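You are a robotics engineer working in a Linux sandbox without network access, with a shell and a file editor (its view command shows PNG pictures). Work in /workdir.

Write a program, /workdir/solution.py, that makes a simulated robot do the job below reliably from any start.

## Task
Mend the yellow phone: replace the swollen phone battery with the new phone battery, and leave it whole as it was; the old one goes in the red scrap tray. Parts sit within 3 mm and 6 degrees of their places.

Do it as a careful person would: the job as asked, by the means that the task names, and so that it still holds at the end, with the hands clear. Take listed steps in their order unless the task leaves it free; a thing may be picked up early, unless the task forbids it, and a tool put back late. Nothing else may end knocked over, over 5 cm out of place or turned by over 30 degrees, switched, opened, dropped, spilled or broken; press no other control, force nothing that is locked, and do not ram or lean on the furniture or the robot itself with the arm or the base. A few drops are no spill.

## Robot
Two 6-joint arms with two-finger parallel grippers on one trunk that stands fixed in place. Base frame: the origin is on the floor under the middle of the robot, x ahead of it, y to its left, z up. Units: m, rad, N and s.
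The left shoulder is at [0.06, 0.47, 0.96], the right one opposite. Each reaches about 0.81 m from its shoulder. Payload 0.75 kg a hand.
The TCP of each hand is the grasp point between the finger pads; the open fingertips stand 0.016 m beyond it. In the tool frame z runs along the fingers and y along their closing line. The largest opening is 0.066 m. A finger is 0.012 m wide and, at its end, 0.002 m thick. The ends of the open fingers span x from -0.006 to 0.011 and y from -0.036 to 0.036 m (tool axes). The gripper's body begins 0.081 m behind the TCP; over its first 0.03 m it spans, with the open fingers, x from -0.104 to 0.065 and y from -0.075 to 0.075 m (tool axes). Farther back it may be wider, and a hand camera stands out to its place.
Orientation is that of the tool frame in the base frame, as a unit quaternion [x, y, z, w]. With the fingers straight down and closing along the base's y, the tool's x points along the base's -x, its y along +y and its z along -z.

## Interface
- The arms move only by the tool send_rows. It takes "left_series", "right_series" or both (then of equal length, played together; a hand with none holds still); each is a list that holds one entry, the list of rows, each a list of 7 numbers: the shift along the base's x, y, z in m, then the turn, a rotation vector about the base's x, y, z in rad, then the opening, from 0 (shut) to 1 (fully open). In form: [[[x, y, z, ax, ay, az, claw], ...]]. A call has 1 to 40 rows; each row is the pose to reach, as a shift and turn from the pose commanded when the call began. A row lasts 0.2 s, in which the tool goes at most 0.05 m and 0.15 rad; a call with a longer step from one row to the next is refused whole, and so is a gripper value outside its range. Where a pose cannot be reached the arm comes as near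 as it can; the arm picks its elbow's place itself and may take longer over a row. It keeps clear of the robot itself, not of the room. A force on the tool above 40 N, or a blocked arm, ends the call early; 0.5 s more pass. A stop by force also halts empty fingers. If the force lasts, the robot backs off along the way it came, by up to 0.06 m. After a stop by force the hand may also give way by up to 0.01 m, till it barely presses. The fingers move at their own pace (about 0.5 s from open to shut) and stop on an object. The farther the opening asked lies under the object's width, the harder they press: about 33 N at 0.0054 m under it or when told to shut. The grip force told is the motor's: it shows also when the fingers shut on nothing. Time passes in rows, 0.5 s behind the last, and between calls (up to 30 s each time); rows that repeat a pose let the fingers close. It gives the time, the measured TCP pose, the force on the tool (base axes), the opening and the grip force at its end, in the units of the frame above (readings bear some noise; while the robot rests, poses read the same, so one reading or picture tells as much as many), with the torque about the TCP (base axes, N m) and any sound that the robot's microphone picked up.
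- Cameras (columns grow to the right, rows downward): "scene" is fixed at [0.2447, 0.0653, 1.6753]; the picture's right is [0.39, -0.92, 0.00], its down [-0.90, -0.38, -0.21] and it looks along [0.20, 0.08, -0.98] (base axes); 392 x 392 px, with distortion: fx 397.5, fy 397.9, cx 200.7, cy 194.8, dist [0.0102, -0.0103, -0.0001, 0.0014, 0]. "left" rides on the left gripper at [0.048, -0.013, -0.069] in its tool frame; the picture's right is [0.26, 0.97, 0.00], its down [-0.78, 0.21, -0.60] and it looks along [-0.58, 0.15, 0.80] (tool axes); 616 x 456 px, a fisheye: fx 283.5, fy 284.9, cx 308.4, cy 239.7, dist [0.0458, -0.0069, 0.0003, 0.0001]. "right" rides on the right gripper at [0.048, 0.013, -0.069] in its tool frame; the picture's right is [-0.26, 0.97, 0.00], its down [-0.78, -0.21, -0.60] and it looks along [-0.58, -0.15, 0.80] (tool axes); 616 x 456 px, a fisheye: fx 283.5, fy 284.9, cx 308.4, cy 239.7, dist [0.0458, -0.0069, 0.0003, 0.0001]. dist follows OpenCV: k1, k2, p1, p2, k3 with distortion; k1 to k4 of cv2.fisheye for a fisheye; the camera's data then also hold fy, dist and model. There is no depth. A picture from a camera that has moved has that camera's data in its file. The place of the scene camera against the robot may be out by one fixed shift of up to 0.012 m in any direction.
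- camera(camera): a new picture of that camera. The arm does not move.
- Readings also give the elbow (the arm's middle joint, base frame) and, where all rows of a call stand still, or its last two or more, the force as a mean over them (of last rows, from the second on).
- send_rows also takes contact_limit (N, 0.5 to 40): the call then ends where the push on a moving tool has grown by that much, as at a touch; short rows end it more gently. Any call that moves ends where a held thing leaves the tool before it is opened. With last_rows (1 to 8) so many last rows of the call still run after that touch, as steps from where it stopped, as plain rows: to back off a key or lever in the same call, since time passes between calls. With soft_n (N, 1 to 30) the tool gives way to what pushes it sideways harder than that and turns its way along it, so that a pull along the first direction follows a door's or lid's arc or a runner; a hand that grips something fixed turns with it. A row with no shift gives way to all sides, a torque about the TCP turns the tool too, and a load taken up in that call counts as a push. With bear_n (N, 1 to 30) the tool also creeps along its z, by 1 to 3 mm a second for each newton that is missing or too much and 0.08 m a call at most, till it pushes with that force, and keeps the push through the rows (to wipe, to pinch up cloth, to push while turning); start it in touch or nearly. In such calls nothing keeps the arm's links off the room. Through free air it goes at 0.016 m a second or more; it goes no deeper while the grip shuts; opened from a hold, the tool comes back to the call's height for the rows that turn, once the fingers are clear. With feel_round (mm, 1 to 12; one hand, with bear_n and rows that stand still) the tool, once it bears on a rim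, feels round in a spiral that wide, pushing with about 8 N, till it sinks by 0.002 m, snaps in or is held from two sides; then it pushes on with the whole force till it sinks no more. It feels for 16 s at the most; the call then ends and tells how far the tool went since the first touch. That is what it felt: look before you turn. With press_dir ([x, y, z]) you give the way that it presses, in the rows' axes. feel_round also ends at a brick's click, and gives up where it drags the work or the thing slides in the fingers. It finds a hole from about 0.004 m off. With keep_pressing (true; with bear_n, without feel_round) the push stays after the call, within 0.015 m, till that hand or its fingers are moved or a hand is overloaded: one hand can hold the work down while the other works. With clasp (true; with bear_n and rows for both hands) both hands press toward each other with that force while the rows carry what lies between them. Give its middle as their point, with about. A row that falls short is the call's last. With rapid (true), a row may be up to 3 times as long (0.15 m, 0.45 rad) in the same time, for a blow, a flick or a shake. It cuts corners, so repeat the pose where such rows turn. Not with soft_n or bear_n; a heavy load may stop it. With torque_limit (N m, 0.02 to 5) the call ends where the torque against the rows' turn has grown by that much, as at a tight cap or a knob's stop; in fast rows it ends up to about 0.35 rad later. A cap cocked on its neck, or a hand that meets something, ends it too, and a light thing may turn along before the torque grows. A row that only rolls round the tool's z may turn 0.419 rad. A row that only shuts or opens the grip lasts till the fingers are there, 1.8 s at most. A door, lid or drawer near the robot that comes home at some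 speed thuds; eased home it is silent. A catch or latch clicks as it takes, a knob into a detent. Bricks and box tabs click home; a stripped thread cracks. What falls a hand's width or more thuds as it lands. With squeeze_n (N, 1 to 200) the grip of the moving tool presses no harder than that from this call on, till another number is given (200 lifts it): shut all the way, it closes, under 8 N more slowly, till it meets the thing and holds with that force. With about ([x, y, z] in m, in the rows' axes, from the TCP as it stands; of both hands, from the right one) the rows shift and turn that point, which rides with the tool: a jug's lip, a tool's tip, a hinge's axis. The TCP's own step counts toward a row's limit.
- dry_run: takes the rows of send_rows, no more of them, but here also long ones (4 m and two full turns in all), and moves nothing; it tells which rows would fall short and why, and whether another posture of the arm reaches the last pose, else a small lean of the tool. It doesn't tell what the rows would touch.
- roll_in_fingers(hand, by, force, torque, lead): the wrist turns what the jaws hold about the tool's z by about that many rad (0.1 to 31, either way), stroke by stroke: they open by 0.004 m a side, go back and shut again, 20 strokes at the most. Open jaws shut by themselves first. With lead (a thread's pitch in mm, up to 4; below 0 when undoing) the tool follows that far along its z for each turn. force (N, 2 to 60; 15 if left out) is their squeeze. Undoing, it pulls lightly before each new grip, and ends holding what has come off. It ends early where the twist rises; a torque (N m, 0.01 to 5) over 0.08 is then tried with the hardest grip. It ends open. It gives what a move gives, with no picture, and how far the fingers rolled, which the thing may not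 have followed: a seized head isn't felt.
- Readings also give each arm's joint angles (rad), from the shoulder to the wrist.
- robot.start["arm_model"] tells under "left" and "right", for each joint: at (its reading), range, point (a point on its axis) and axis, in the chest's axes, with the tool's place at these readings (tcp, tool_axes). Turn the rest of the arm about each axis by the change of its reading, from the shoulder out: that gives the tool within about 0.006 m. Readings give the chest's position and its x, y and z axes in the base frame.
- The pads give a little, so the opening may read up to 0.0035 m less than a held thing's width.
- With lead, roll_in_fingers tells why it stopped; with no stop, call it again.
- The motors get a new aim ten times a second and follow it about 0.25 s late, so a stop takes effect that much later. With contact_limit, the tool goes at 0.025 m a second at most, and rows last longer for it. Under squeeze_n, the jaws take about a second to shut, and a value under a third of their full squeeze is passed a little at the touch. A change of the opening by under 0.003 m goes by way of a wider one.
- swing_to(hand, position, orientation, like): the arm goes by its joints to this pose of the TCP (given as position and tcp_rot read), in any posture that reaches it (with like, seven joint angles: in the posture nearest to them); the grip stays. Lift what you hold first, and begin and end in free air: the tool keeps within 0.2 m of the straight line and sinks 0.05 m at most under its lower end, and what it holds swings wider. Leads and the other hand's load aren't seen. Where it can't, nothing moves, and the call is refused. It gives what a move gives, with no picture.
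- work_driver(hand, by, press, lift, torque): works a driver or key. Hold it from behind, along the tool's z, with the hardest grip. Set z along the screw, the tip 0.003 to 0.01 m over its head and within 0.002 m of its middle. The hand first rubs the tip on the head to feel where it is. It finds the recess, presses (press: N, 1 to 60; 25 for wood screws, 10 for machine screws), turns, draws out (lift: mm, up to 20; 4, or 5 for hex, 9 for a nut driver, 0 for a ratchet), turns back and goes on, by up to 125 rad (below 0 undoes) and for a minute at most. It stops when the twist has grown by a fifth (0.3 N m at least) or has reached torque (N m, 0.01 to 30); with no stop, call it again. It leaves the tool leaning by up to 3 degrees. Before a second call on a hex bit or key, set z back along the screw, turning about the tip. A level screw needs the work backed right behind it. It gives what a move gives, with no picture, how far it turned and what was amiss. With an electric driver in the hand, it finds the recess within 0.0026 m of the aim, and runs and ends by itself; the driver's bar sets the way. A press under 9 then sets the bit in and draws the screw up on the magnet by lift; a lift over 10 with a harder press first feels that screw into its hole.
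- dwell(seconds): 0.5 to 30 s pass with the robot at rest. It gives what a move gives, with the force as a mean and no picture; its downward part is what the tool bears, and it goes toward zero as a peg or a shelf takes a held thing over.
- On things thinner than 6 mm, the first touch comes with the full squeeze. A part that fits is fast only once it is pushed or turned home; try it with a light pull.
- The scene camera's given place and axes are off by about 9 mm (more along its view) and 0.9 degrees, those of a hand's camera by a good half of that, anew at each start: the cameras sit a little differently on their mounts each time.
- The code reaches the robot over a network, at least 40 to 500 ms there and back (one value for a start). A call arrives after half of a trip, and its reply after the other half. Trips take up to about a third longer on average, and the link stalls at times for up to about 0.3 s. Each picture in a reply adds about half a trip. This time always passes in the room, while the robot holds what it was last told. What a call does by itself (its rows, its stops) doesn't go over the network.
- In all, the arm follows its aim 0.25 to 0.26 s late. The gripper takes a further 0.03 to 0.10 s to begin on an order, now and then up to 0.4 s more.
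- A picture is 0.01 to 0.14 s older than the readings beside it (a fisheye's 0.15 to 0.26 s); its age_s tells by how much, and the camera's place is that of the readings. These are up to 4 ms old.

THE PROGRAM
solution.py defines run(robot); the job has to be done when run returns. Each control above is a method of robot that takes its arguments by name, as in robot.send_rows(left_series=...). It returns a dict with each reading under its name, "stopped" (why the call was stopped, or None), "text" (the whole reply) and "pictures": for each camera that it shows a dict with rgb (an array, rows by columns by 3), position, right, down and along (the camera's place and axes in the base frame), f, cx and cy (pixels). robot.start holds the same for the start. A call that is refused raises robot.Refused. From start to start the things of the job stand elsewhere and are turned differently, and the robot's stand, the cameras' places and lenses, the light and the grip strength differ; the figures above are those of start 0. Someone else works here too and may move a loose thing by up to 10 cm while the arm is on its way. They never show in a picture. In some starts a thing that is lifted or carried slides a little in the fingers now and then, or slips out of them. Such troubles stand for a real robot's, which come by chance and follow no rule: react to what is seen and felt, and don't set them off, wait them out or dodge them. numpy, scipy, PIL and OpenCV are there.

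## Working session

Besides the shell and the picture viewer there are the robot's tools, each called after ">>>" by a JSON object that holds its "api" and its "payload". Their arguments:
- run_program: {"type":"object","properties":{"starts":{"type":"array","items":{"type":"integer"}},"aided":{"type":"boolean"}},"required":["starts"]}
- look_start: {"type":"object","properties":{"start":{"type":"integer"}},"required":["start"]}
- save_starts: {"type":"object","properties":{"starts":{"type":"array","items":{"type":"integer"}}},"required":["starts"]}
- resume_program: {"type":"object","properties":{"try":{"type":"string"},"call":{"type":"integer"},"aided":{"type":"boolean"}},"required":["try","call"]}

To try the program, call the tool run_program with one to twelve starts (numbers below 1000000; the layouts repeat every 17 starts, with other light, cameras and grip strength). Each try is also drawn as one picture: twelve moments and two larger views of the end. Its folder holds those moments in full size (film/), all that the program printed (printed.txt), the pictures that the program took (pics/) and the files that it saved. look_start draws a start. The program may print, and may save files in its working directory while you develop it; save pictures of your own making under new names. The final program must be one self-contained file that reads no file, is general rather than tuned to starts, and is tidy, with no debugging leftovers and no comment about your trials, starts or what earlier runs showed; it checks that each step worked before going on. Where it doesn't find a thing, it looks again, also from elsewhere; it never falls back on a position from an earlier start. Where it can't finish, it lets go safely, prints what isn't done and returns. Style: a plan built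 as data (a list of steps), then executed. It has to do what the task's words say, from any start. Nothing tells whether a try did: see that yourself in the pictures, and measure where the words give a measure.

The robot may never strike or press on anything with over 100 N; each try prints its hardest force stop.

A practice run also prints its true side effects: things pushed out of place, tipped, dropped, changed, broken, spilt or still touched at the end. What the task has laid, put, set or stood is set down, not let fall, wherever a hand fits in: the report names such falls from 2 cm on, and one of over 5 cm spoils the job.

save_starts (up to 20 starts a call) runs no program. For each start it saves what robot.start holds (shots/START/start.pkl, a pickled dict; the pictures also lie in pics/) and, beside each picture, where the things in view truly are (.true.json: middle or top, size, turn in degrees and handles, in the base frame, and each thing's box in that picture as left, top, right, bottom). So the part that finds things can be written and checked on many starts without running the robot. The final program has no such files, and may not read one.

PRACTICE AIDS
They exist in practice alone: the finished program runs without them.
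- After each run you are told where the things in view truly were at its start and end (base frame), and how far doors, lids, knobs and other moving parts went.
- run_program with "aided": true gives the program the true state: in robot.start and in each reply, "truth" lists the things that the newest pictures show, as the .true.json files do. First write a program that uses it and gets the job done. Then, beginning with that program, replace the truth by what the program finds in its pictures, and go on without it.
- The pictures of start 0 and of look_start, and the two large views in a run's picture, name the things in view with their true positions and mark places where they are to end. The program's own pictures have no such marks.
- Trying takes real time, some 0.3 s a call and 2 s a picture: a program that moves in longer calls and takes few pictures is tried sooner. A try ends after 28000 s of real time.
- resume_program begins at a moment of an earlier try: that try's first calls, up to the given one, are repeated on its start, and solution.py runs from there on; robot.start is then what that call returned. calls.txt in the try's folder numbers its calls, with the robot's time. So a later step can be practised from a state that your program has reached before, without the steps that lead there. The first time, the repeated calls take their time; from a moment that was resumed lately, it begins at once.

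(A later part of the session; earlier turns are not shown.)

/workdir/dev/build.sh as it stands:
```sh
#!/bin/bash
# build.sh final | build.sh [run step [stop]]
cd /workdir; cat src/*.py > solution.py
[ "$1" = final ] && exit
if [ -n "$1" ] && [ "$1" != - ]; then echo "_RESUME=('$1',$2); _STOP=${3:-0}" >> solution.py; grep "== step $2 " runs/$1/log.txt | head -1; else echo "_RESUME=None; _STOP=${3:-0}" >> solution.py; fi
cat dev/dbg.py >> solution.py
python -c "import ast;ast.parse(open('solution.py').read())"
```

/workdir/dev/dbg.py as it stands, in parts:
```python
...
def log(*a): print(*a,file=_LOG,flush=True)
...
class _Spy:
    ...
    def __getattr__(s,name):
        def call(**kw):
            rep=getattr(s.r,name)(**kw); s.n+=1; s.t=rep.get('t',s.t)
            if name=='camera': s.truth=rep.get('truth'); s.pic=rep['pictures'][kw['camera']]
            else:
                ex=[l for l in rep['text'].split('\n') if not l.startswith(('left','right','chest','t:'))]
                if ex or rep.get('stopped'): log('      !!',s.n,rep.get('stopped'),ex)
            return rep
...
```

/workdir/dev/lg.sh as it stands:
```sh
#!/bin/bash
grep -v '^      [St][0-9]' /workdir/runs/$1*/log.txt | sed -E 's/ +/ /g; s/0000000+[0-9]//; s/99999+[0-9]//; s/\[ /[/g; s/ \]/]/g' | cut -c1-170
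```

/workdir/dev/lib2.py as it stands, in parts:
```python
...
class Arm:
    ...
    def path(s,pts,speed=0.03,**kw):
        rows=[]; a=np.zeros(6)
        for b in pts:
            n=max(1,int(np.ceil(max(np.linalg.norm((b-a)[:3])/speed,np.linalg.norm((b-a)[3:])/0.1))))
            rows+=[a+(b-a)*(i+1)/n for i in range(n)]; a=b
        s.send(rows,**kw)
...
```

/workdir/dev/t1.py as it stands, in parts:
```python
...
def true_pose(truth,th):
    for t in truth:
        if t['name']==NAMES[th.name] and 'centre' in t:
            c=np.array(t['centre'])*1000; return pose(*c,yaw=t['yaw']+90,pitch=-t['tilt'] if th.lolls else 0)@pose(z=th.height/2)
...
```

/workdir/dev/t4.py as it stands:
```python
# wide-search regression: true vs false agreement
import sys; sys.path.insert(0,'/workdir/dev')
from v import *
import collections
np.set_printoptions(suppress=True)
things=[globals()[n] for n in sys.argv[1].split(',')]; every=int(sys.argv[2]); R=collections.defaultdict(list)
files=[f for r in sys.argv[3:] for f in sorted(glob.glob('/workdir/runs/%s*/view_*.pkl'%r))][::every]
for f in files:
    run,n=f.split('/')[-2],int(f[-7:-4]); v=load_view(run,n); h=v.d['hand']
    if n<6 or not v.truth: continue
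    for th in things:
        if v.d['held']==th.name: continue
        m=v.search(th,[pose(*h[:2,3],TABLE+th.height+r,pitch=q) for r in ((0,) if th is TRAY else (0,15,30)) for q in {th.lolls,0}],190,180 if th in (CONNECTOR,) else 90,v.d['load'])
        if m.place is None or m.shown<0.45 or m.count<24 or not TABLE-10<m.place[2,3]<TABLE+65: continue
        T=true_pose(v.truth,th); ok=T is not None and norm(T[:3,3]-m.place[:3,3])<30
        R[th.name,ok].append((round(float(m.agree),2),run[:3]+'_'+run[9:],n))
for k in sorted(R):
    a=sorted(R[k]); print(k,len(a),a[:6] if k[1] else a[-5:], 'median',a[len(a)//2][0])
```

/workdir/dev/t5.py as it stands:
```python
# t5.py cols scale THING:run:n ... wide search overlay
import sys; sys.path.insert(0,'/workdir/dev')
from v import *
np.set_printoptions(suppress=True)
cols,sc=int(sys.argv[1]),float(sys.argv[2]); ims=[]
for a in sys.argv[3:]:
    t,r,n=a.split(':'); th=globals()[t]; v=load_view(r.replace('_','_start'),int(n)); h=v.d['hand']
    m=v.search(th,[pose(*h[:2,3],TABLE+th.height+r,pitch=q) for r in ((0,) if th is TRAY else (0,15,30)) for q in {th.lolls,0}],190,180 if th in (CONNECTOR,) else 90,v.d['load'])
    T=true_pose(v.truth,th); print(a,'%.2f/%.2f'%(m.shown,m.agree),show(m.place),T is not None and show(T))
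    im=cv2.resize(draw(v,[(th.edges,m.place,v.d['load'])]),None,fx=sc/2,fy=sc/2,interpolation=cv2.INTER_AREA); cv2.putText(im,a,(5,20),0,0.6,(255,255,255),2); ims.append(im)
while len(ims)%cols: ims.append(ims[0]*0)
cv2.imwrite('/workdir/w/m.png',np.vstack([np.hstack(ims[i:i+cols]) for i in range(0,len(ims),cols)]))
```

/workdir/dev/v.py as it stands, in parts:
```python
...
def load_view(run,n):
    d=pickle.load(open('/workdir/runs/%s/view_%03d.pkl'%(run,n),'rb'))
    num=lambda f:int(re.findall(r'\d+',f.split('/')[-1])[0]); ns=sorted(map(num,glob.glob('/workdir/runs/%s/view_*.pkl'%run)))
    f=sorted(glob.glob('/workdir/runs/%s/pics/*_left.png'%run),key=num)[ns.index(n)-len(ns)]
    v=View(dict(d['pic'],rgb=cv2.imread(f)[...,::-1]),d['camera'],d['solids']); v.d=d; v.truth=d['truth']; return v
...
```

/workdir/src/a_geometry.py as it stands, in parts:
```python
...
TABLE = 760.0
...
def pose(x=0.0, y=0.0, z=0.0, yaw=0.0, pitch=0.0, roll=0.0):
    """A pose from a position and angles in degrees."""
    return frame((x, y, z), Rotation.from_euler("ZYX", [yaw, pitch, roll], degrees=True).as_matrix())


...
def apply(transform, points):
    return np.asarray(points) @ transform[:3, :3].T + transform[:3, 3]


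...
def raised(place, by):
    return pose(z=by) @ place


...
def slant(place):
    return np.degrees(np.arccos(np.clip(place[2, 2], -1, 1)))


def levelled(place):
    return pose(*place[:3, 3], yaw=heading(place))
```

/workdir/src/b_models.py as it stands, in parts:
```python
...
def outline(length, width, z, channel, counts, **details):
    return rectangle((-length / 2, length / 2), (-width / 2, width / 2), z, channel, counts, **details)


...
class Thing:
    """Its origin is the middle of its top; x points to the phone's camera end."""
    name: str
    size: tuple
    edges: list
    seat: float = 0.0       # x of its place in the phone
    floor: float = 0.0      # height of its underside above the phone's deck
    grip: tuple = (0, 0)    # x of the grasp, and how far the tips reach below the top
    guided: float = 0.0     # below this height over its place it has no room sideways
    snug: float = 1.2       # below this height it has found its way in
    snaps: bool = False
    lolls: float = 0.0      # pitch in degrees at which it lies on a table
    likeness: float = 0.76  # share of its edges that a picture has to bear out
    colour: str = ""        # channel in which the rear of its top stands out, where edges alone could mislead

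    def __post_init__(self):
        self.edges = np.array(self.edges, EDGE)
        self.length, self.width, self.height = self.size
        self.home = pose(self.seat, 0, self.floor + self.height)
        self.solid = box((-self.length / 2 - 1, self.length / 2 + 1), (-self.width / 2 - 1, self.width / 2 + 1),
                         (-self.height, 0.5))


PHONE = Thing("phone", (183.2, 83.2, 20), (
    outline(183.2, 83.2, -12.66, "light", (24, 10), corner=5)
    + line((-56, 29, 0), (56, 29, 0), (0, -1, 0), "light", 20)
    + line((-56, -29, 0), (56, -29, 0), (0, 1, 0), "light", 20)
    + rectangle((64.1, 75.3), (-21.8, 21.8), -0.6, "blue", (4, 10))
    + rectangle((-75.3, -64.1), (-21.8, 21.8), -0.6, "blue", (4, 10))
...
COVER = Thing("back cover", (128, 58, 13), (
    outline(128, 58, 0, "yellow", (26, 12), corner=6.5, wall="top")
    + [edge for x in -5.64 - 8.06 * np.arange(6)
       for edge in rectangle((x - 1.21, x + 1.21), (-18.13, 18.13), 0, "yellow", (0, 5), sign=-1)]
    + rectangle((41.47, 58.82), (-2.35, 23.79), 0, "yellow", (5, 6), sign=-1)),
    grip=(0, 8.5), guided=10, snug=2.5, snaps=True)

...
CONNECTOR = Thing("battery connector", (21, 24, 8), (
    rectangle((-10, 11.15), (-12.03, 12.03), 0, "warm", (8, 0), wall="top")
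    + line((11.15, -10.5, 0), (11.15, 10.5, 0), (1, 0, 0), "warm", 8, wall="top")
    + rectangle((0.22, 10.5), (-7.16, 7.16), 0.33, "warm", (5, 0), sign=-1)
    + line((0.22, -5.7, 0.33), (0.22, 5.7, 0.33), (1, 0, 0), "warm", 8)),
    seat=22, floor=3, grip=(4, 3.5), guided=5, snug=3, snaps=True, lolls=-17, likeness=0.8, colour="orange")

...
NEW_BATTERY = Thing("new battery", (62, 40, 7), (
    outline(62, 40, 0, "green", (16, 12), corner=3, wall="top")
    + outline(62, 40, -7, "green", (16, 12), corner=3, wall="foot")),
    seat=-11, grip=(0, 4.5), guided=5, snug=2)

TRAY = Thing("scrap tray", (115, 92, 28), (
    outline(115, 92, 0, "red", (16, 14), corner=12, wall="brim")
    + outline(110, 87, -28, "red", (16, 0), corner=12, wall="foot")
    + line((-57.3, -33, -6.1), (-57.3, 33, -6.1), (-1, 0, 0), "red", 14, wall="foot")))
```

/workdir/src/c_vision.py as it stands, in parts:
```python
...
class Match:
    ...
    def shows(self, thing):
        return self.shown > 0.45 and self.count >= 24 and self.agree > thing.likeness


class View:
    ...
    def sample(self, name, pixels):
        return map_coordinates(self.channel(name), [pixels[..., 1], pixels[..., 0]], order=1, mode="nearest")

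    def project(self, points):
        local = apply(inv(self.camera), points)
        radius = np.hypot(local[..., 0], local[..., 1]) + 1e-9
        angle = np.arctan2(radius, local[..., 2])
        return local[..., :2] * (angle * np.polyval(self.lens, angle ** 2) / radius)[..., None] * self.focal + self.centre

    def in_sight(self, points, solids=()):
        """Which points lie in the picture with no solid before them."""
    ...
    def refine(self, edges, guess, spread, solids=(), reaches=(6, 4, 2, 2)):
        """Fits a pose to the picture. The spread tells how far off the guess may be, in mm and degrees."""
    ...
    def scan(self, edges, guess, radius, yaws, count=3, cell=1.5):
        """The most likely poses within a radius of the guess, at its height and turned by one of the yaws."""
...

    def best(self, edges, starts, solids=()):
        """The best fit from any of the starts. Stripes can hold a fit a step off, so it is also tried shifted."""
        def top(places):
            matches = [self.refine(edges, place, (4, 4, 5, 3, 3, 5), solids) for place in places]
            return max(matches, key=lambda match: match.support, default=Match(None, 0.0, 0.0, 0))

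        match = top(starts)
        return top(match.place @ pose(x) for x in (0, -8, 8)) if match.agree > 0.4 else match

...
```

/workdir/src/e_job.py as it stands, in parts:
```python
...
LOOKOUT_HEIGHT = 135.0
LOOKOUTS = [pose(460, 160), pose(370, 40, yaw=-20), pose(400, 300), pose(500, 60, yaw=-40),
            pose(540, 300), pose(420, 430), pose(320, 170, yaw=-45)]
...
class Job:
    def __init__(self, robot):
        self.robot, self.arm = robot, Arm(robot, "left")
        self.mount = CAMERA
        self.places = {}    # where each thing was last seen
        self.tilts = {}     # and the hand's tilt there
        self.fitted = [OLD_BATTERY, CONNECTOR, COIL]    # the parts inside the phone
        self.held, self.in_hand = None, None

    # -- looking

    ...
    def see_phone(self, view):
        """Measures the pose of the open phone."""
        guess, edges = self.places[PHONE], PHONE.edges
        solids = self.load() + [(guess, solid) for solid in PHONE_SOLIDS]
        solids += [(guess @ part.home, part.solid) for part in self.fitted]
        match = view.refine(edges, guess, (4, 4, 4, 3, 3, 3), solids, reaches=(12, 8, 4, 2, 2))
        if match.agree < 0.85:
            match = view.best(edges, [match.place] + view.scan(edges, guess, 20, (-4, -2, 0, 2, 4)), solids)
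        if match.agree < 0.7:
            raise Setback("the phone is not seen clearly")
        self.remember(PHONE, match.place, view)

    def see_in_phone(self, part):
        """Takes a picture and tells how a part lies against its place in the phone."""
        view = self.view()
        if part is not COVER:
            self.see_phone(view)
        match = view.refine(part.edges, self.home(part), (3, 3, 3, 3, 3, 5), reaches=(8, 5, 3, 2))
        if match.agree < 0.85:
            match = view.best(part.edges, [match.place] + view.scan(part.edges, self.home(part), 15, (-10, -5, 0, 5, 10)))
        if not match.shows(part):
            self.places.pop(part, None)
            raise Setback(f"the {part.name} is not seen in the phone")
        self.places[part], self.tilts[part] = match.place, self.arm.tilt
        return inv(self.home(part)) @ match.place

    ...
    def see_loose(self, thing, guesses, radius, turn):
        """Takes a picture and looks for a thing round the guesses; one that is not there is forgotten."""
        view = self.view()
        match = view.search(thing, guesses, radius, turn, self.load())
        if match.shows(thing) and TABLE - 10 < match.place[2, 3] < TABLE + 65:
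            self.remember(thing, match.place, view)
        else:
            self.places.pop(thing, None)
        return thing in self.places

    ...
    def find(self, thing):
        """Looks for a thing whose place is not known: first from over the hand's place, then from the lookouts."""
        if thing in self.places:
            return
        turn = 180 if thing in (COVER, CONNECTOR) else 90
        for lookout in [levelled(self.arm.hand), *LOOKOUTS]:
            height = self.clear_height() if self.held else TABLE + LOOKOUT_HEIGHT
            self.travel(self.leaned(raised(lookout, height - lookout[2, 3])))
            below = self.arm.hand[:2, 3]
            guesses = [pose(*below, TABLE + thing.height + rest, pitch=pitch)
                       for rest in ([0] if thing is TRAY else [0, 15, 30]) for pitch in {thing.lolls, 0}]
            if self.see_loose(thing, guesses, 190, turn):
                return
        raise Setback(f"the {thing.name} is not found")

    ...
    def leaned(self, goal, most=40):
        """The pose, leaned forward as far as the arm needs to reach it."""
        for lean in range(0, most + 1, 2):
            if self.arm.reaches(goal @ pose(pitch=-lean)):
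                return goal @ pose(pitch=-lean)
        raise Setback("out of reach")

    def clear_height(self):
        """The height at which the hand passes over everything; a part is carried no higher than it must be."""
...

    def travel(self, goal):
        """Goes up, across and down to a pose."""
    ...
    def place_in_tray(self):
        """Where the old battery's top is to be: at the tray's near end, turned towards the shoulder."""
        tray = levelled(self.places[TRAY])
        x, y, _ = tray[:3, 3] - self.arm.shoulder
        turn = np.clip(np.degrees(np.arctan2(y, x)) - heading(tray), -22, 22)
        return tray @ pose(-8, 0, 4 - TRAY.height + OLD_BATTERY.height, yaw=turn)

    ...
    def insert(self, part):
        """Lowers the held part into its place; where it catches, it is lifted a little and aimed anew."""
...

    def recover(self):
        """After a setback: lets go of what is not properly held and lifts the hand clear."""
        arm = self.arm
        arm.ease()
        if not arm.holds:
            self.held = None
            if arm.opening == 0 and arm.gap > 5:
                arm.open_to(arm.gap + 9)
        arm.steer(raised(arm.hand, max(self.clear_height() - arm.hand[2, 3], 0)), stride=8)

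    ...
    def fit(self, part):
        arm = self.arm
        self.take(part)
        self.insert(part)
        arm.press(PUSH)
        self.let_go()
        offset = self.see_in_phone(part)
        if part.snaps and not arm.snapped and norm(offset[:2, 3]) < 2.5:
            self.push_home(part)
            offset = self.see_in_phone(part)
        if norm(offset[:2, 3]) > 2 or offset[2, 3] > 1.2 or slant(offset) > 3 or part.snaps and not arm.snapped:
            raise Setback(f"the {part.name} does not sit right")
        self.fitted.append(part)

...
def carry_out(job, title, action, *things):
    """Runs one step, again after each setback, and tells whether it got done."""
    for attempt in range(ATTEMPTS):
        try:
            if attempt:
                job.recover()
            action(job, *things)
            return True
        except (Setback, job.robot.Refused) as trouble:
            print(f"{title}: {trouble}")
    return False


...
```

View /workdir/w/m.png

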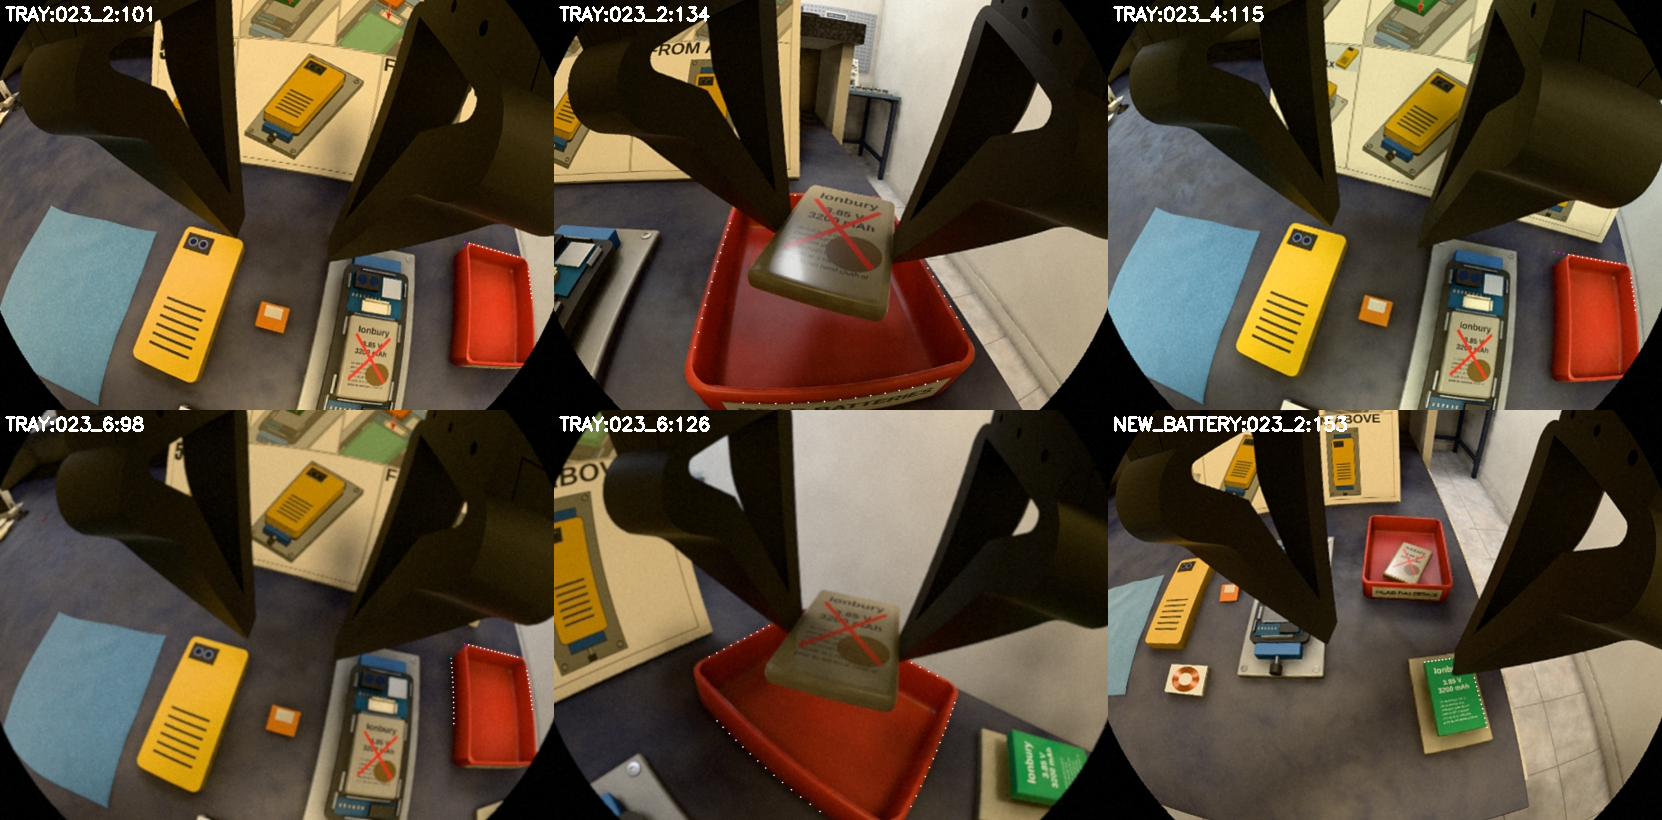

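```bash
cd /workdir && python - <<'E'
import re
p='src/c_vision.py'; s=open(p).read()
old=s[s.index('    def best(self'):]
new='''    def overlap(self, thing, place, solids):
        """How well a thing's outline and the patch of its colour cover each other, from 0 to 1."""
        steps = np.linspace(-1.2, 1.2, 40) * thing.length
        ground = apply(place, np.stack(np.meshgrid(steps, steps, [-thing.height - 2]), axis=-1).reshape(-1, 3))
        ground = ground[self.in_sight(ground, solids)]
        covered = ~self.in_sight(ground, [(place, thing.solid)])
        coloured = self.sample(thing.colour, self.project(ground)) > 8
        return (covered & coloured).sum() / max((covered | coloured).sum(), 1)

    def best(self, thing, starts, solids=()):
        """The best fit from any of the starts. Stripes can hold a fit a step off, so it is also tried shifted."""
        def top(places):
            matches = [self.refine(thing.edges, place, (4, 4, 5, 3, 3, 5), solids) for place in places]
            return max(matches, key=lambda match: match.support, default=Match(None, 0.0, 0.0, 0))

        match = top(starts)
        return top(match.place @ pose(x) for x in (0, -8, 8)) if match.agree > 0.4 else match

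    def search(self, thing, guesses, radius, turn, solids=()):
        """The best match of a thing within a radius and so many degrees of the guesses."""
        step = min(10, 250 / thing.length)
        yaws = np.arange(-int(turn / step), int(turn / step) + 1) * step
        starts = [start for guess in guesses for start in self.scan(thing.edges, guess, radius, yaws, 12 if thing.colour else 4)]
        if thing.colour:
            rear = [(-thing.length / 4, y * thing.width, 0) for y in (-0.3, -0.15, 0, 0.15, 0.3)]
            starts = [start for start in starts if self.sample(thing.colour, self.project(apply(start, rear))).min() > 0]
        starts.append(self.refine(thing.edges, guesses[0], (6, 6, 5, 3, 3, 3), solids, reaches=(16, 10, 6, 3)).place)
        return self.best(thing, starts, solids)
'''
open(p,'w').write(s.replace(old,new))
p='src/e_job.py'; s=open(p).read()
s=s.replace('view.best(edges,','view.best(PHONE,').replace('view.best(part.edges,','view.best(part,')
open(p,'w').write(s)
E
cat > dev/t6.py <<'E'
# overlap & agreement at the true pose (refined), and at 90deg alternatives
import sys; sys.path.insert(0,'/workdir/dev')
from v import *
np.set_printoptions(suppress=True)
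th=globals()[sys.argv[1]]; th.colour=sys.argv[2]; every=int(sys.argv[3])
files=[f for r in sys.argv[4:] for f in sorted(glob.glob('/workdir/runs/%s*/view_*.pkl'%r))][::every]
for f in files:
    run,n=f.split('/')[-2],int(f[-7:-4]); v=load_view(run,n); h=v.d['hand']
    if n<6 or not v.truth or v.d['held']==th.name: continue
    T=true_pose(v.truth,th)
    if T is None: continue
    L=v.d['load']; out=[]
    for yaw in (0,90):
        ms=[v.refine(th.edges,p,(4,4,5,3,3,5),L) for p in v.scan(th.edges,T@pose(yaw=yaw),40,np.arange(-8,9,2),4)]
        if not ms: out.append('-'); continue
        m=max(ms,key=lambda m:m.support)
        out.append('sh%.2f ag%.2f n%3d ov%.2f d%s sl%.1f'%(m.shown,m.agree,m.count,v.overlap(th,m.place,L),(m.place[:3,3]-T[:3,3]).round(0),slant(m.place)))
    print(run,n,(T[:3,3]-h[:3,3]).round(0),' | '.join(out))
E
python dev/t6.py TRAY red 9 023
```

```text
023_start10 70 [ 151. -209.   -5.] - | -
023_start10 125 [ 21.   4. -46.] sh0.58 ag1.00 n 35 ov0.89 d[ 2. -6.  0.] sl0.5 | sh0.63 ag0.79 n 38 ov0.65 d[ -7. -17.   1.] sl0.7
023_start10 158 [137.  -4.  -3.] sh0.57 ag0.97 n 34 ov0.66 d[-19. -10.   2.] sl2.5 | sh0.52 ag1.00 n 31 ov0.75 d[ 17. -20.  -3.] sl3.6
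023_start10 214 [  63. -105.   -9.] sh0.28 ag0.88 n 17 ov0.53 d[ 1. -4. -0.] sl0.1 | sh0.35 ag0.81 n 16 ov0.44 d[-14. -17.   1.] sl0.3
023_start10 275 [  26. -107.    2.] sh0.24 ag1.00 n 11 ov0.69 d[ 2. -2. -1.] sl1.0 | sh0.00 ag0.00 n  8 ov0.62 d[-14.  -4.   0.] sl0.0
023_start10 347 [  24. -106.   -1.] sh0.24 ag1.00 n 11 ov0.65 d[-2. -2. -0.] sl0.5 | sh0.00 ag0.00 n  8 ov0.60 d[-14.  -8.   0.] sl0.0
023_start10 405 [ 146. -207.    7.] - | -
023_start10 464 [  51. -108.  -21.] sh0.35 ag0.95 n 21 ov0.75 d[ 1. -3. -1.] sl0.6 | sh0.36 ag0.81 n 16 ov0.64 d[ -7. -14.   1.] sl0.4
023_start2 40 [  54. -129.  -33.] sh0.30 ag1.00 n 18 ov0.80 d[ 2. -3. -1.] sl2.1 | sh0.35 ag0.81 n 16 ov0.81 d[-4. -9.  1.] sl0.9
023_start2 103 [  80. -154. -110.] sh0.58 ag1.00 n 35 ov0.86 d[ 4. -5. -2.] sl1.4 | sh0.65 ag0.83 n 30 ov0.78 d[-1.  8. -2.] sl0.4
023_start2 134 [ 10.  10. -20.] sh0.60 ag0.97 n 36 ov0.88 d[-0. -9.  1.] sl0.2 | sh0.63 ag0.76 n 38 ov0.68 d[ -9. -20.   1.] sl0.4
023_start2 167 [ 223. -160. -106.] sh1.00 ag1.00 n 60 ov0.78 d[  6. -11.  -5.] sl3.9 | sh1.00 ag0.83 n 46 ov0.65 d[14.  7.  0.] sl1.6
023_start2 193 [ 220. -157. -107.] sh1.00 ag1.00 n 60 ov0.80 d[  6. -11.  -5.] sl4.0 | sh1.00 ag0.78 n 46 ov0.65 d[15.  6.  0.] sl1.8
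023_start2 220 [  81. -152. -109.] sh0.50 ag1.00 n 30 ov0.70 d[ 1. -1. -5.] sl4.3 | sh0.59 ag0.74 n 27 ov0.64 d[-3. 18. -0.] sl0.5
023_start2 247 [ 173.  -30. -107.] sh1.00 ag0.95 n 60 ov0.71 d[ 7. -7. -6.] sl2.3 | sh1.00 ag0.67 n 60 ov0.55 d[8. 7. 2.] sl3.4
023_start2 275 [ 142. -291. -107.] sh0.23 ag0.71 n 14 ov0.65 d[-9. 25.  1.] sl0.7 | sh0.26 ag0.92 n 12 ov0.61 d[-25.   7.   1.] sl0.2
023_start3 23 [  50. -108.  -18.] sh0.17 ag0.38 n  8 ov0.77 d[-6. 10. -0.] sl0.7 | sh0.00 ag0.00 n  8 ov0.66 d[-16.   2.   0.] sl0.0
023_start3 95 [  29. -183.   -5.] - | -
023_start3 127 [  5.   4. -17.] sh0.54 ag0.88 n 25 ov0.94 d[ 4. -1.  1.] sl1.3 | sh0.48 ag0.67 n 21 ov0.65 d[ -5. -16.   0.] sl0.0
023_start3 167 [166.   2. -16.] sh1.00 ag0.98 n 60 ov0.77 d[  9. -13.  -2.] sl0.4 | sh0.97 ag0.72 n 58 ov0.72 d[ 22. -23.  -0.] sl3.6
023_start3 217 [  22. -105.    3.] sh0.20 ag0.83 n 12 ov0.56 d[-33.  -4.   1.] sl0.1 | -
023_start3 271 [  40. -254.    4.] - | -
023_start4 22 [  28. -135.  -15.] sh0.26 ag0.83 n 12 ov0.94 d[-1.  3. -2.] sl1.4 | sh0.17 ag0.62 n  8 ov0.77 d[-29.   6.   1.] sl0.7
023_start4 84 [ 125. -235.   -6.] - | -
023_start5 13 [  35. -130.  -20.] sh0.35 ag1.00 n 16 ov0.94 d[-1.  1. -2.] sl2.2 | sh0.36 ag0.75 n 12 ov0.81 d[-10.  19.   1.] sl1.5
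023_start5 84 [  10. -132.  -19.] sh0.65 ag1.00 n 39 ov0.98 d[ 2.  0. -3.] sl0.5 | sh0.63 ag1.00 n 19 ov0.77 d[11. 17. -1.] sl0.7
023_start5 132 [  44. -128.  -20.] sh0.73 ag1.00 n 44 ov0.97 d[ 1. -6. -1.] sl0.6 | sh0.78 ag0.75 n 36 ov0.88 d[ 1. 10.  3.] sl2.7
023_start5 185 [  44. -127.  -14.] sh0.37 ag1.00 n 17 ov0.71 d[ 0.  2. -2.] sl2.0 | sh0.42 ag0.71 n 14 ov0.62 d[-11.  18.  -0.] sl0.1
023_start5 231 [   9. -131.    2.] sh0.42 ag1.00 n 25 ov0.78 d[-1.  3.  1.] sl0.9 | sh0.30 ag0.89 n  9 ov0.71 d[7. 6. 2.] sl1.5
023_start5 281 [  33. -281.  -12.] - | -
023_start6 15 [  42. -129.  -16.] sh0.22 ag1.00 n 13 ov0.94 d[12.  3.  0.] sl0.7 | sh0.00 ag0.00 n  8 ov0.81 d[0. 4. 0.] sl0.0
023_start6 83 [  12. -127.  -20.] sh0.41 ag0.95 n 19 ov0.90 d[20.  1. -1.] sl1.3 | sh0.28 ag0.54 n 13 ov0.84 d[1. 3. 3.] sl0.8
023_start6 126 [  2.  -4. -40.] sh0.70 ag1.00 n 42 ov0.91 d[ 4. -2.  4.] sl1.0 | sh0.33 ag1.00 n 10 ov0.64 d[19. -7.  2.] sl1.3
023_start6 203 [  6.  -2. -39.] sh0.70 ag0.98 n 42 ov0.91 d[ 3. -2.  4.] sl1.8 | sh0.33 ag1.00 n 10 ov0.66 d[15. -9.  2.] sl0.8
023_start7 46 [  44. -128.  -10.] sh0.20 ag0.83 n 12 ov0.73 d[-3. 13.  0.] sl0.1 | sh0.28 ag0.85 n 13 ov0.66 d[-18.   4.   1.] sl0.2
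023_start7 111 [  45. -130.  -12.] sh0.32 ag1.00 n 19 ov0.91 d[-2.  6. -1.] sl3.4 | sh0.24 ag1.00 n 11 ov0.79 d[-17.   4.   1.] sl0.2
023_start7 146 [  8.  -6. -16.] sh0.58 ag1.00 n 35 ov0.87 d[ 6.  3. -5.] sl1.2 | sh0.60 ag0.53 n 36 ov0.48 d[-1. 19.  0.] sl0.4
023_start7 191 [  45. -130.   -3.] sh0.18 ag1.00 n 11 ov0.62 d[-5.  5.  1.] sl0.1 | -
023_start7 254 [   8. -128.    4.] sh0.33 ag0.87 n 15 ov0.64 d[-7.  7. -0.] sl0.8 | sh0.22 ag0.60 n 10 ov0.51 d[-31.  10.   1.] sl0.4
023_start7 311 [  11. -129.  -31.] sh0.39 ag1.00 n 18 ov0.71 d[-2.  4. -3.] sl2.0 | sh0.35 ag0.56 n 16 ov0.63 d[-10.  22.   2.] sl2.5
023_start7 364 [   7. -128.  -16.] sh0.30 ag0.93 n 14 ov0.64 d[ 4.  4. -2.] sl2.0 | sh0.33 ag0.30 n 10 ov0.66 d[-18.  -3.  -2.] sl1.3
023_start7 425 [   5. -127.  -28.] sh0.48 ag1.00 n 22 ov0.73 d[-4.  5. -3.] sl1.3 | sh0.43 ag0.23 n 13 ov0.56 d[-19.   6.  -2.] sl0.8
023_start8 10 [  37. -136.  -33.] sh0.48 ag0.97 n 29 ov0.91 d[10.  4. -1.] sl0.5 | sh0.30 ag1.00 n 14 ov0.76 d[  3. -13.  -1.] sl0.2
023_start8 84 [  12. -137.  -20.] sh0.48 ag0.62 n 29 ov0.69 d[-22.   8.   1.] sl0.9 | sh0.37 ag0.29 n 17 ov0.66 d[-12.   6.   1.] sl0.4
023_start8 138 [ -2.  -7. -21.] sh0.63 ag1.00 n 38 ov0.93 d[ 4.  2. -1.] sl1.6 | sh0.70 ag0.57 n 42 ov0.62 d[-3. 15.  2.] sl1.5
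023_start8 174 [ 218. -164. -106.] sh1.00 ag1.00 n 60 ov0.73 d[19.  6. -5.] sl1.8 | sh1.00 ag0.83 n 46 ov0.62 d[28. 21. -1.] sl0.9
023_start8 216 [  50. -134.    7.] sh0.20 ag0.75 n 12 ov0.55 d[10. 15.  1.] sl0.4 | sh0.24 ag1.00 n 11 ov0.52 d[-5. -3.  1.] sl0.1
023_start8 268 [  15. -137.  -21.] sh0.41 ag1.00 n 19 ov0.69 d[ 8.  3. -1.] sl1.6 | sh0.33 ag0.40 n 10 ov0.50 d[-7. 15. -1.] sl1.1
023_start8 334 [  44. -286.  -15.] - | -
```

```bash
cd /workdir && for r in runs/022* runs/023*; do echo $r; for p in "back cover" "charging coil plate" "battery connector" "new battery"; do echo -n "  ${p:0:9}: "; grep "inphone $p" $r/log.txt | sed -E 's/ +/ /g; s/\[ /[/g; s/ \]/]/g' | sed -E 's/.*inphone [a-z ]+(\[[^]]*\]) (\[[^]]*\]) ([0-9./]+).*/\1/' | tr '\n' ' '; echo; done; done
```

```text
runs/022_start0
  back cove: [0. 0. -0.] [0. 0. -0.] 
  charging : [-0.1 -0. 0.3] [-0.1 -0.1 0.1] [0.3 -0.3 0.2] 
  battery c: [-0.2 -0. -0.] [0. -0.1 -0.1] [0. -0.1 0.1] 
  new batte: [-0. -0.3 0.2] 
runs/022_start2
  back cove: [-0. -0. -0.] [-0. -0. 0.] 
  charging : [-0.1 -0.1 0.3] [-0.1 -0.1 0.2] 
  battery c: [-0.3 -0. -0.1] [-0. -0. -0.2] 
  new batte: 
runs/022_start5
  back cove: [0. 0. -0.] [0. -0. -0.] 
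  charging : [-0.2 -0.3 0.6] [0.1 -0.2 0.] 
  battery c: [0. -0.1 -0.] [-0.6 -0.1 0.4] 
  new batte: 
runs/022_start9
  back cove: [0. 0. -0.] [0. -0. -0.] 
  charging : [-0.1 -0.1 0.2] [-0.1 -0.1 0.1] [0.2 -0.5 0.4] 
  battery c: [-0.3 -0.1 0.3] [-0. -0.1 0.1] [-0.2 -0.4 1.4] [-0.1 -0.2 0.4] 
  new batte: [-0.1 -0.3 0.3] 
runs/023_start10
  back cove: [-0.1 0.2 -0.3] 
  charging : [-0.3 -0.2 0.7] [-0.1 -0.2 0.2] [0.1 -0.5 0.7] 
  battery c: [-0.3 -0.1 0.9] [-0.4 -0.1 0.6] [-0.7 -0.2 2.2] [-0.7 -0.1 1.3] [-0.9 -0.1 1.4] [-0.4 -0. 0.8] 
  new batte: [-0.3 -0.2 0.8] 
runs/023_start2
  back cove: 
  charging : [-0.4 0.7 0.] [-0.3 0.8 -0.2] 
  battery c: [-0.3 -0.1 0.1] [-0.1 -0. -0.1] 
  new batte: 
runs/023_start3
  back cove: [-0.1 0.7 -0.1] 
  charging : [-0.1 -0.1 0.3] [0. -0. 0.] [0.4 -0.9 0.2] 
  battery c: [0.1 -0.1 -0.1] [-0. -0. -0.1] [-0.2 -0.1 -0.1] 
  new batte: [-0.4 -0.1 0.3] 
runs/023_start4
  back cove: 
  charging : [-0.1 -0.1 0.2] [0. -0.1 -0.1] 
  battery c: [0.2 -0.1 -0.2] [0. -0.1 0.] 
  new batte: 
runs/023_start5
  back cove: [0.5 0.5 0.3] 
  charging : [-0.1 -0.3 0.3] [0. -0.2 0.] [-0.1 -0.6 0.2] 
  battery c: [-0.4 -0.3 0.9] [-0.4 -0.1 0.4] [-0.2 -0.2 0.9] 
  new batte: [0.2 -0.4 0.3] 
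runs/023_start6
  back cove: 
  charging : [-0.5 -0. 1.2] [-0.3 -0. 0.6] 
  battery c: [-0.1 -0.2 0.9] [-0.7 -0.1 0.9] 
  new batte: 
runs/023_start7
  back cove: 
  charging : [-0.2 -0.3 0.4] [-0.1 -0.2 0.3] 
  battery c: [-0.6 -0.2 1.1] [-0.6 -0.2 0.8] [-0.7 0.2 2.3] [-0.9 -0.3 1.4] [-0.7 -0.1 1.2] [-0.9 -0.2 1.4] [-0.7 -0.2 1.2] [-0.7 -0.2 1.3] [-0.9 -0.2 1.4] 
  new batte: [0.2 -0.4 0.5] 
runs/023_start8
  back cove: [-0.1 -0.7 -0.1] 
  charging : [-0.2 -0.2 0.5] [-0. -0.2 0.1] [0.3 -0.6 0.4] 
  battery c: [-0.2 -0.2 0.7] [-0.3 -0.2 0.5] [-0.5 -0.4 0.7] 
  new batte: [-0.5 -0.4 0.8] 
```

```bash
cd /workdir && dev/lg.sh 023_start7 | sed -n '/== step 7/,$p' | head -120
```

```text
== step 7 fit the new battery (call 159, t=242)
 loose@165 new battery False 1.00/0.00* [([0.402, 0.023, 0.778], -6.0, 0)]
 loose@168 new battery False 0.47/0.74* [([0.402, 0.023, 0.778], -6.0, 0)]
 loose@171 new battery [404. 25.6 773.4] [-10.1 -0. 0.] 1.00/0.86* [([0.402, 0.023, 0.778], -6.0, 0)]
 open 50 49.8 [-2.8 3.3 1.1] [402.1 28.6 797.3]
 loose@176 new battery [409.5 28.9 776.9] [-10. 0. -0.] 1.00/1.00* [([0.402, 0.023, 0.778], -6.0, 0)]
 loose@178 new battery [409.6 29.1 777.2] [-10. -0. 0.] 1.00/1.00* [([0.402, 0.023, 0.778], -6.0, 0)]
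 lower False [0.2 1.4 0.2] [0.3 0.1 0.] [-3.4 4.4 1.5]
 open 0 38.9 [-3.2 1.3 0.2] [409.7 30.1 772.9]
 rose [407.9 31.6 802.6]
 held@186 [-1.7 0.2 5.] [-0.4 -1.6 -0.1] 0.77/1.00
 held@189 [-1.4 0. 4.7] [-0.2 -1.5 0.6] 0.77/1.00
 phone@189 [499.4 142.9 777.5] [-3.7 0. -0.] 0.53/0.97 tilt [-0.9 -1.1 0.5]
 against [3.8 0. 23.6] [0.2 -0.5 1.8]
 held@191 [-1.5 0.1 4.8] [-0.1 -1.4 -0.] 0.77/1.00
 phone@191 [499.2 142.1 777.6] [-3.6 -0. -0.] 0.59/0.94 tilt [-0.9 -1. 0.5]
 against [-0.3 2.7 11.5] [0.2 0.6 -0.4]
 lower True [1.1 -0.1 0.8] [-1.9 0.6 -0.1] [-2.9 3.9 3.6]
 held@198 [-2. 0.1 5.5] [-0.2 -1.1 0.1] 0.75/1.00
 phone@198 [499.7 142.4 777.7] [-3.7 -0. 0.] 0.63/0.94 tilt [-0.9 -0.9 0.5]
 against [0.2 -0.3 1.3] [-0.1 0.8 -1.9]
 press from [490.6 142.5 780.5]
 press 13.0 [-2.5 1.1 12.7] [490.6 142.7 779.5] [1. 28. 0. 0. 3. 0.]
 ease [-0.1 -0.8 2.9] [490.4 142.5 779.5]
 open 49 48.8 [0.7 -1.5 3.] [490.2 141.2 779.7]
 rose [490.8 141.2 809.7]
 phone@204 [499.4 142.3 777.4] [-3.7 0. 0.] 0.82/0.95 tilt [-1.1 -1. 0.5]
 inphone new battery [0.2 -0.4 0.5] [-0.2 -0. 1.2] 1.00/1.00 [([0.484, 0.138, 0.783], 0.0, 0)]
== step 8 plug in the battery connector (call 204, t=312)
 open 34 33.8 [-1.1 1.1 0.3] [521. 218.6 796.8]
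 loose@210 battery connector [515.9 222.4 764.7] [-4.2 -16. 0.9] 1.00/1.00* [([0.512, 0.216, 0.763], 0.0, 17)]
 loose@212 battery connector [516.1 222. 764.3] [-4.3 -16.3 1.3] 1.00/1.00* [([0.512, 0.216, 0.763], 0.0, 17)]
 lower False [-1. 1.5 0.2] [-0.2 0.1 0.2] [0.7 0.3 0.4]
 open 0 22.9 [-0.7 0.3 0.8] [519.6 224.1 762.]
 rose [516.4 224.3 807.5]
 held@223 [-1.9 0.1 6.5] [0.6 3.8 0.5] 0.67/0.96
 held@225 [-1.9 0. 6.7] [1. 4.5 0.6] 0.69/1.00
 phone@225 [499.9 144.6 777.5] [-3.8 0. 0.] 0.40/0.96 tilt [-1.4 -1.1 0.5]
 against [-0.2 -1.4 23.3] [0.7 -0. -0.6]
 lower True [0.9 -1.2 3.8] [0.4 0.2 -0.1] [-1.2 1.8 4.5]
 held@232 [-1.9 -0. 6.7] [1.1 4.9 1.3] 0.67/0.96
 phone@232 [501. 144.5 777.3] [-3.7 0. 0.] 0.41/0.95 tilt [-1.5 -1.5 0.5]
 against [-0.1 -1.2 4.1] [-0. 0.3 0.9]
 ease [-0.3 0.6 4.8] [525. 141.8 785.7]
 rose [523.6 142.4 789.1]
 lower True [1.6 -0.9 2.4] [-0.7 -0.2 0.1] [-3.2 1.2 5.2]
 held@242 [-2. 0. 6.7] [1.2 5.2 1.7] 0.67/0.96
 phone@242 [501. 144.7 777.2] [-3.8 0. 0.] 0.40/0.96 tilt [-1.5 -1.5 0.5]
 against [1.8 -0.6 2.4] [0.3 -0. -0.2]
 ease [-3.6 3.4 1.7] [527.2 141.9 784.1]
 rose [528.6 141.4 789.9]
 lower True [0.5 -0.4 2.5] [-0.4 0.7 0.2] [-3.5 1.9 6.2]
 held@254 [-2. -0. 6.8] [1.2 5.1 2.1] 0.69/0.97
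 phone@254 [500.5 144.5 777.5] [-3.7 -0. -0.] 0.40/0.96 tilt [-1.4 -1.3 0.5]
 against [0.8 0.2 2.4] [0.1 0.7 -0.]
 press from [525.8 142.8 784.2]
 press 13.0 [-3.9 2.2 14.7] [526. 142.9 784.2] [0. 36. 0. -0. 4. 0.]
 ease [-1.3 0.2 5.2] [525.8 142.7 784.1]
 open 33 32.9 [-0.4 0.4 2.] [525.7 142.7 784.]
 rose [524. 143.8 811.6]
 phone@260 [499.8 144.2 777.] [-3.7 -0. -0.] 0.51/1.00 tilt [-1.1 -1.2 0.5]
 inphone battery connector [-0.7 0.2 2.3] [0.4 -1.1 0.3] 1.00/1.00 [([0.517, 0.138, 0.788], 0.0, 0)]
 open 0 0.0 [0.1 0.1 -2.] [524.6 143.6 812.4]
 !! 267 None ['heard: snap']
 lower True [1.7 -0.6 1.9] [-0.5 0.2 0.1] [-0.9 0.1 4.2]
 ease [-0.1 2. 5.] [527.4 141.9 789.9]
 rose [528.6 141.1 816.1]
 open 34 34.0 [1.9 -1.4 -1.5] [527.3 142. 816.4]
 phone@273 [500.4 144.3 777.1] [-3.7 0. -0.] 0.54/0.96 tilt [-1. -1.4 0.5]
 inphone battery connector [-0.9 -0.3 1.4] [0.8 -0.9 0.5] 1.00/1.00 [([0.518, 0.138, 0.787], 1.0, 0)]
 ## SETBACK the battery connector does not sit right 
 ease [2.3 -2.1 -0.1] [527.9 141.7 816.8]
== step 8 plug in the battery connector (call 275, t=411)
 loose@278 battery connector [521.5 142.5 789.6] [-2.9 -1.6 0.8] 1.00/1.00* [([0.518, 0.138, 0.787], 1.0, 0)]
 loose@281 battery connector [521.6 143. 789.3] [-2.8 -1.1 1.1] 1.00/1.00* [([0.518, 0.138, 0.787], 1.0, 0)]
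 lower False [-1.3 0.3 0.3] [-0.1 -0.4 0.1] [-3.9 2. 0.7]
 open 0 22.8 [-2.9 3.5 1.2] [524.1 143. 786.1]
 !! 286 None ['heard: pop']
 rose [522.1 143.3 805.5]
 held@289 [-2.2 0. 3.] [0.6 0.4 0.2] 0.71/0.97
 held@292 [-2.2 0.1 2.9] [0.5 0.4 0.5] 0.71/0.97
 phone@292 [500.5 144.1 777.2] [-3.7 0. 0.] 0.43/1.00 tilt [-1.1 -1.5 0.5]
 against [0. 0.7 19.3] [-0.4 0.1 0.1]
 !! 298 None ['heard: snap']
 lower True [-0.6 0.3 1.1] [0.1 1.1 -0.1] [-4.2 2.6 3.8]
 held@299 [-2.3 0. 3.2] [0.4 0.5 0.8] 0.71/1.00
 phone@299 [500. 144.3 777.7] [-3.9 -0. -0.] 0.42/0.96 tilt [-1. -1.3 0.5]
 against [-0.2 0.1 0.9] [0.1 1.4 0.3]
 press from [524.1 142.7 786.4]
 press 13.0 [-0.1 0.9 12.7] [524. 142.9 786.1] [0. 22. 0. 0. 0. 0.]
 ease [2. -1.5 8.8] [524. 142.7 786.]
 open 33 32.7 [1. -1.1 5.4] [523.8 142.1 785.9]
 rose [524.6 141.2 813.]
 phone@305 [500. 144.3 777.3] [-3.7 -0. 0.] 0.54/0.98 tilt [-1. -1.2 0.5]
 inphone battery connector [-0.7 -0.1 1.2] [-0.5 -0.9 0.2] 1.00/1.00 [([0.517, 0.138, 0.787], -1.0, 0)]
 ## SETBACK the battery connector does not sit right 
 ease [-0.9 0.6 -0.1] [524.1 141.4 814.4]
== step 8 plug in the battery connector (call 307, t=453)
 open 34 33.8 [1.8 -2.1 -1.7] [523.5 143.9 819.3]
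 loose@311 battery connector [520.8 142.7 789.7] [-4.4 -1.5 0.2] 1.00/1.00* [([0.517, 0.138, 0.787], -1.0, 0)]
 loose@314 battery connector [521.6 143.1 789.2] [-4.3 -0.9 0.6] 1.00/1.00* [([0.517, 0.138, 0.787], -1.0, 0)]
 lower False [0.5 -0.8 -0.] [-0.3 -0.7 0.] [-2.5 1.9 1.5]
 open 0 22.8 [-4.9 3.7 3.7] [526. 142.6 785.8]
 !! 319 None ['heard: pop']
 rose [524.8 142.1 804.1]
 held@322 [-4.1 0.1 3.2] [0.1 1.1 0.4] 0.76/0.97
 held@324 [-4.1 0.1 3.1] [0.2 1.4 0.6] 0.76/0.97
 phone@324 [500.8 144.4 777.1] [-3.7 0. 0.] 0.41/1.00 tilt [-1.1 -1.4 0.5]
 against [-0.2 -2.2 21.9] [-0.2 -0.4 -0.2]
 !! 331 None ['heard: snap']
 lower True [-0.9 0.2 0.9] [0.3 0.3 0.2] [-0.7 0.2 5.8]
 held@332 [-4.3 0. 3.4] [0.2 1.3 0.8] 0.76/1.00
 phone@332 [500.2 144.6 777.5] [-3.7 -0. 0.] 0.42/0.96 tilt [-1.2 -1.3 0.5]
 against [-0.4 0. 0.8] [0.2 0.2 0.4]
 press from [526. 142.8 786.]
 press 13.0 [1.3 -1.5 14.7] [526.1 143. 785.9] [0. 24. 0. 0. 0. -0.]
 ease [2.1 -0.6 2.8] [525.8 142.8 785.9]
 open 33 32.9 [-1.5 1.1 2.] [525.4 143.9 785.9]
 rose [526. 142.9 815.1]
 phone@338 [500.1 144.2 777.1] [-3.8 0. -0.] 0.50/0.97 tilt [-1.1 -1.3 0.5]
```

```bash
cd /workdir && for r in runs/022* runs/023*; do dev/lg.sh ${r#runs/} | sed -n '/== step 9/,/== step 10/p' | grep against | awk '{print $2,$3,$4}' | tr '\n' ' '; echo; done
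```

```text
[-1.4 1.1 20.2] [0.5 -0.2 -0.1] 


[-1. 3.6 20.1] [1. -0.1 14.5] [0.6 -1.2 6.8] [1.4 -1.1 6.5] [1.5 -0.5 3.6] [0.5 -0.6 1.] 
[-0.8 -0.3 20.1] [2. -0.9 2.9] [0.6 -0.2 0.3] 

[-0.2 1.4 20.8] [0.4 -0.7 0.1] 

[1. 0.5 19.5] [0.8 0.3 15.5] [0.3 -0.5 -0.4] 


[0.8 -2. 19.9] [1.1 -1.3 6.6] [-0.2 -0.6 1.6] [0.6 -0.2 -0.3] 
```

```bash
cd /workdir && python - <<'E'
p='src/c_vision.py'; s=open(p).read()
a=s.index('    def overlap('); b=s.index('    def best(')
s=s[:a]+s[b:]
open(p,'w').write(s)

p='src/b_models.py' ; s=open(p).read()
import os
E
grep -n "class Thing" -n src/*.py
```

```text
src/b_models.py:69:class Thing:
```

```bash
cd /workdir && python - <<'E'
def sub(p,pairs):
    s=open(p).read()
    for a,b in pairs:
        assert s.count(a)==1,(p,a,s.count(a))
        s=s.replace(a,b)
    open(p,'w').write(s)
sub('src/b_models.py',[
 ("    snug: float = 1.2       # below this height it has found its way in\n","    snug: float = 2.0       # below this height it has found its way in\n"),
 ("    lolls: float = 0.0 ","    turn: float = 90.0      # degrees by which it may be turned from the base's x\n    lolls: float = 0.0 "),
 ("grip=(0, 8.5), guided=10, snug=2.5, snaps=True)","grip=(0, 8.5), guided=10, snug=2.5, snaps=True, turn=180)"),
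 ("guided=5, snug=3, snaps=True, lolls=-17, likeness=0.8, colour=\"orange\")","guided=5, snug=3.6, snaps=True,\n    turn=180, lolls=-17, likeness=0.8, colour=\"orange\")"),
 ("""    outline(62, 40, 0, "green", (16, 12), corner=3, wall="top")
    + outline(62, 40, -7, "green", (16, 12), corner=3, wall="foot")),
    seat=-11, grip=(0, 4.5), guided=5, snug=2)""","""    outline(62, 40, 0, "green", (24, 16), corner=3, wall="top")
    + outline(62, 40, -7, "green", (24, 16), corner=3, wall="foot")),
    seat=-11, grip=(0, 4.5), guided=5)"""),
 ("""(-1, 0, 0), "red", 14, wall="foot")))""","""(-1, 0, 0), "red", 14, wall="foot")),
    turn=45)"""),
])
sub('src/e_job.py',[
 ("""        if match.shows(thing) and TABLE - 10 < match.place[2, 3] < TABLE + 65:""",
  """        if match.shows(thing) and -15 < match.place[2, 3] - thing.height - TABLE < (12 if thing is TRAY else 55):"""),
 ("""        turn = 180 if thing in (COVER, CONNECTOR) else 90
        for lookout in [levelled(self.arm.hand), *LOOKOUTS]:
            height = self.clear_height() if self.held else TABLE + LOOKOUT_HEIGHT
            self.travel(self.leaned(raised(lookout, height - lookout[2, 3])))
""","""        aside = pose(yaw=137 * self.vain_searches) @ pose(35 * min(self.vain_searches, 1))
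        for lookout in [levelled(self.arm.hand), *LOOKOUTS]:
            height = self.clear_height() if self.held else TABLE + LOOKOUT_HEIGHT
            self.travel(self.leaned(pose(*aside[:2, 3], height - lookout[2, 3]) @ lookout))
"""),
 ("guesses, 190, turn):\n                return\n","guesses, 190, thing.turn):\n                return\n        self.vain_searches += 1\n"),
 ("        self.held, self.in_hand = None, None\n","        self.held, self.in_hand = None, None\n        self.vain_searches = 0\n"),
 ('''"""Looks for a thing whose place is not known: first from over the hand's place, then from the lookouts."""''',
  '''"""Looks for a thing whose place is not known: from over the hand's place, then from the lookouts.

        After a search in vain, the next one is made from a little aside.
        """'''),
 ("return tray @ pose(-8, 0, 4 - TRAY.height","return tray @ pose(-8, 0.18 * turn, 4 - TRAY.height"),
 ("offset[2, 3] > 1.2 or","offset[2, 3] > 2 or"),
 ('''    def recover(self):
        """After a setback: lets go of what is not properly held and lifts the hand clear."""
        arm = self.arm
''','''    def recover(self, *doubtful):
        """After a setback: lets go of what is not properly held, lifts the hand and forgets doubtful places."""
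        arm = self.arm
        for thing in doubtful:
            self.places.pop(thing, None)
'''),
 ("                job.recover()\n            action","                job.recover(*((*things, TRAY) if attempt > 1 else ()))\n            action"),
])
E
sed -i 's/190,180 if th in (CONNECTOR,) else 90/190,th.turn/' dev/t4.py dev/t5.py
python - <<'E'
p='/workdir/dev/dbg.py'; s=open(p).read()
s=s.replace("if name=='camera': s.truth=rep.get('truth'); s.pic=rep['pictures'][kw['camera']]","if name=='camera':\n                s.truth=rep.get('truth'); s.pic=rep['pictures'][kw['camera']]\n                if 'heard' in rep['text'] or s.n<8: log('      !!cam',s.n,list(rep),[l for l in rep['text'].split('\\n') if not l.startswith(('left','right','chest','t:'))])")
open(p,'w').write(s)
E
dev/build.sh; time python dev/t4.py TRAY,NEW_BATTERY 5 023
```

```text
('new battery', np.False_) 38 [(0.12, '023_6', 98), (0.2, '023_5', 281), (0.22, '023_2', 72), (0.33, '023_2', 36), (0.48, '023_8', 328)] median 0.0
('new battery', np.True_) 27 [(0.0, '023_5', 318), (0.67, '023_7', 210), (0.76, '023_10', 152), (0.84, '023_10', 353), (0.85, '023_5', 172), (0.85, '023_7', 281)] median 0.94
('scrap tray', np.False_) 18 [(0.03, '023_2', 201), (0.49, '023_6', 98), (0.5, '023_3', 225), (0.53, '023_2', 262), (0.78, '023_10', 75)] median 0.0
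('scrap tray', np.True_) 27 [(0.38, '023_5', 95), (0.41, '023_8', 254), (0.55, '023_8', 177), (0.86, '023_2', 216), (0.87, '023_2', 145), (0.87, '023_8', 82)] median 0.98
real	1m34.831s
user	2m24.863s
sys	0m2.298s
```

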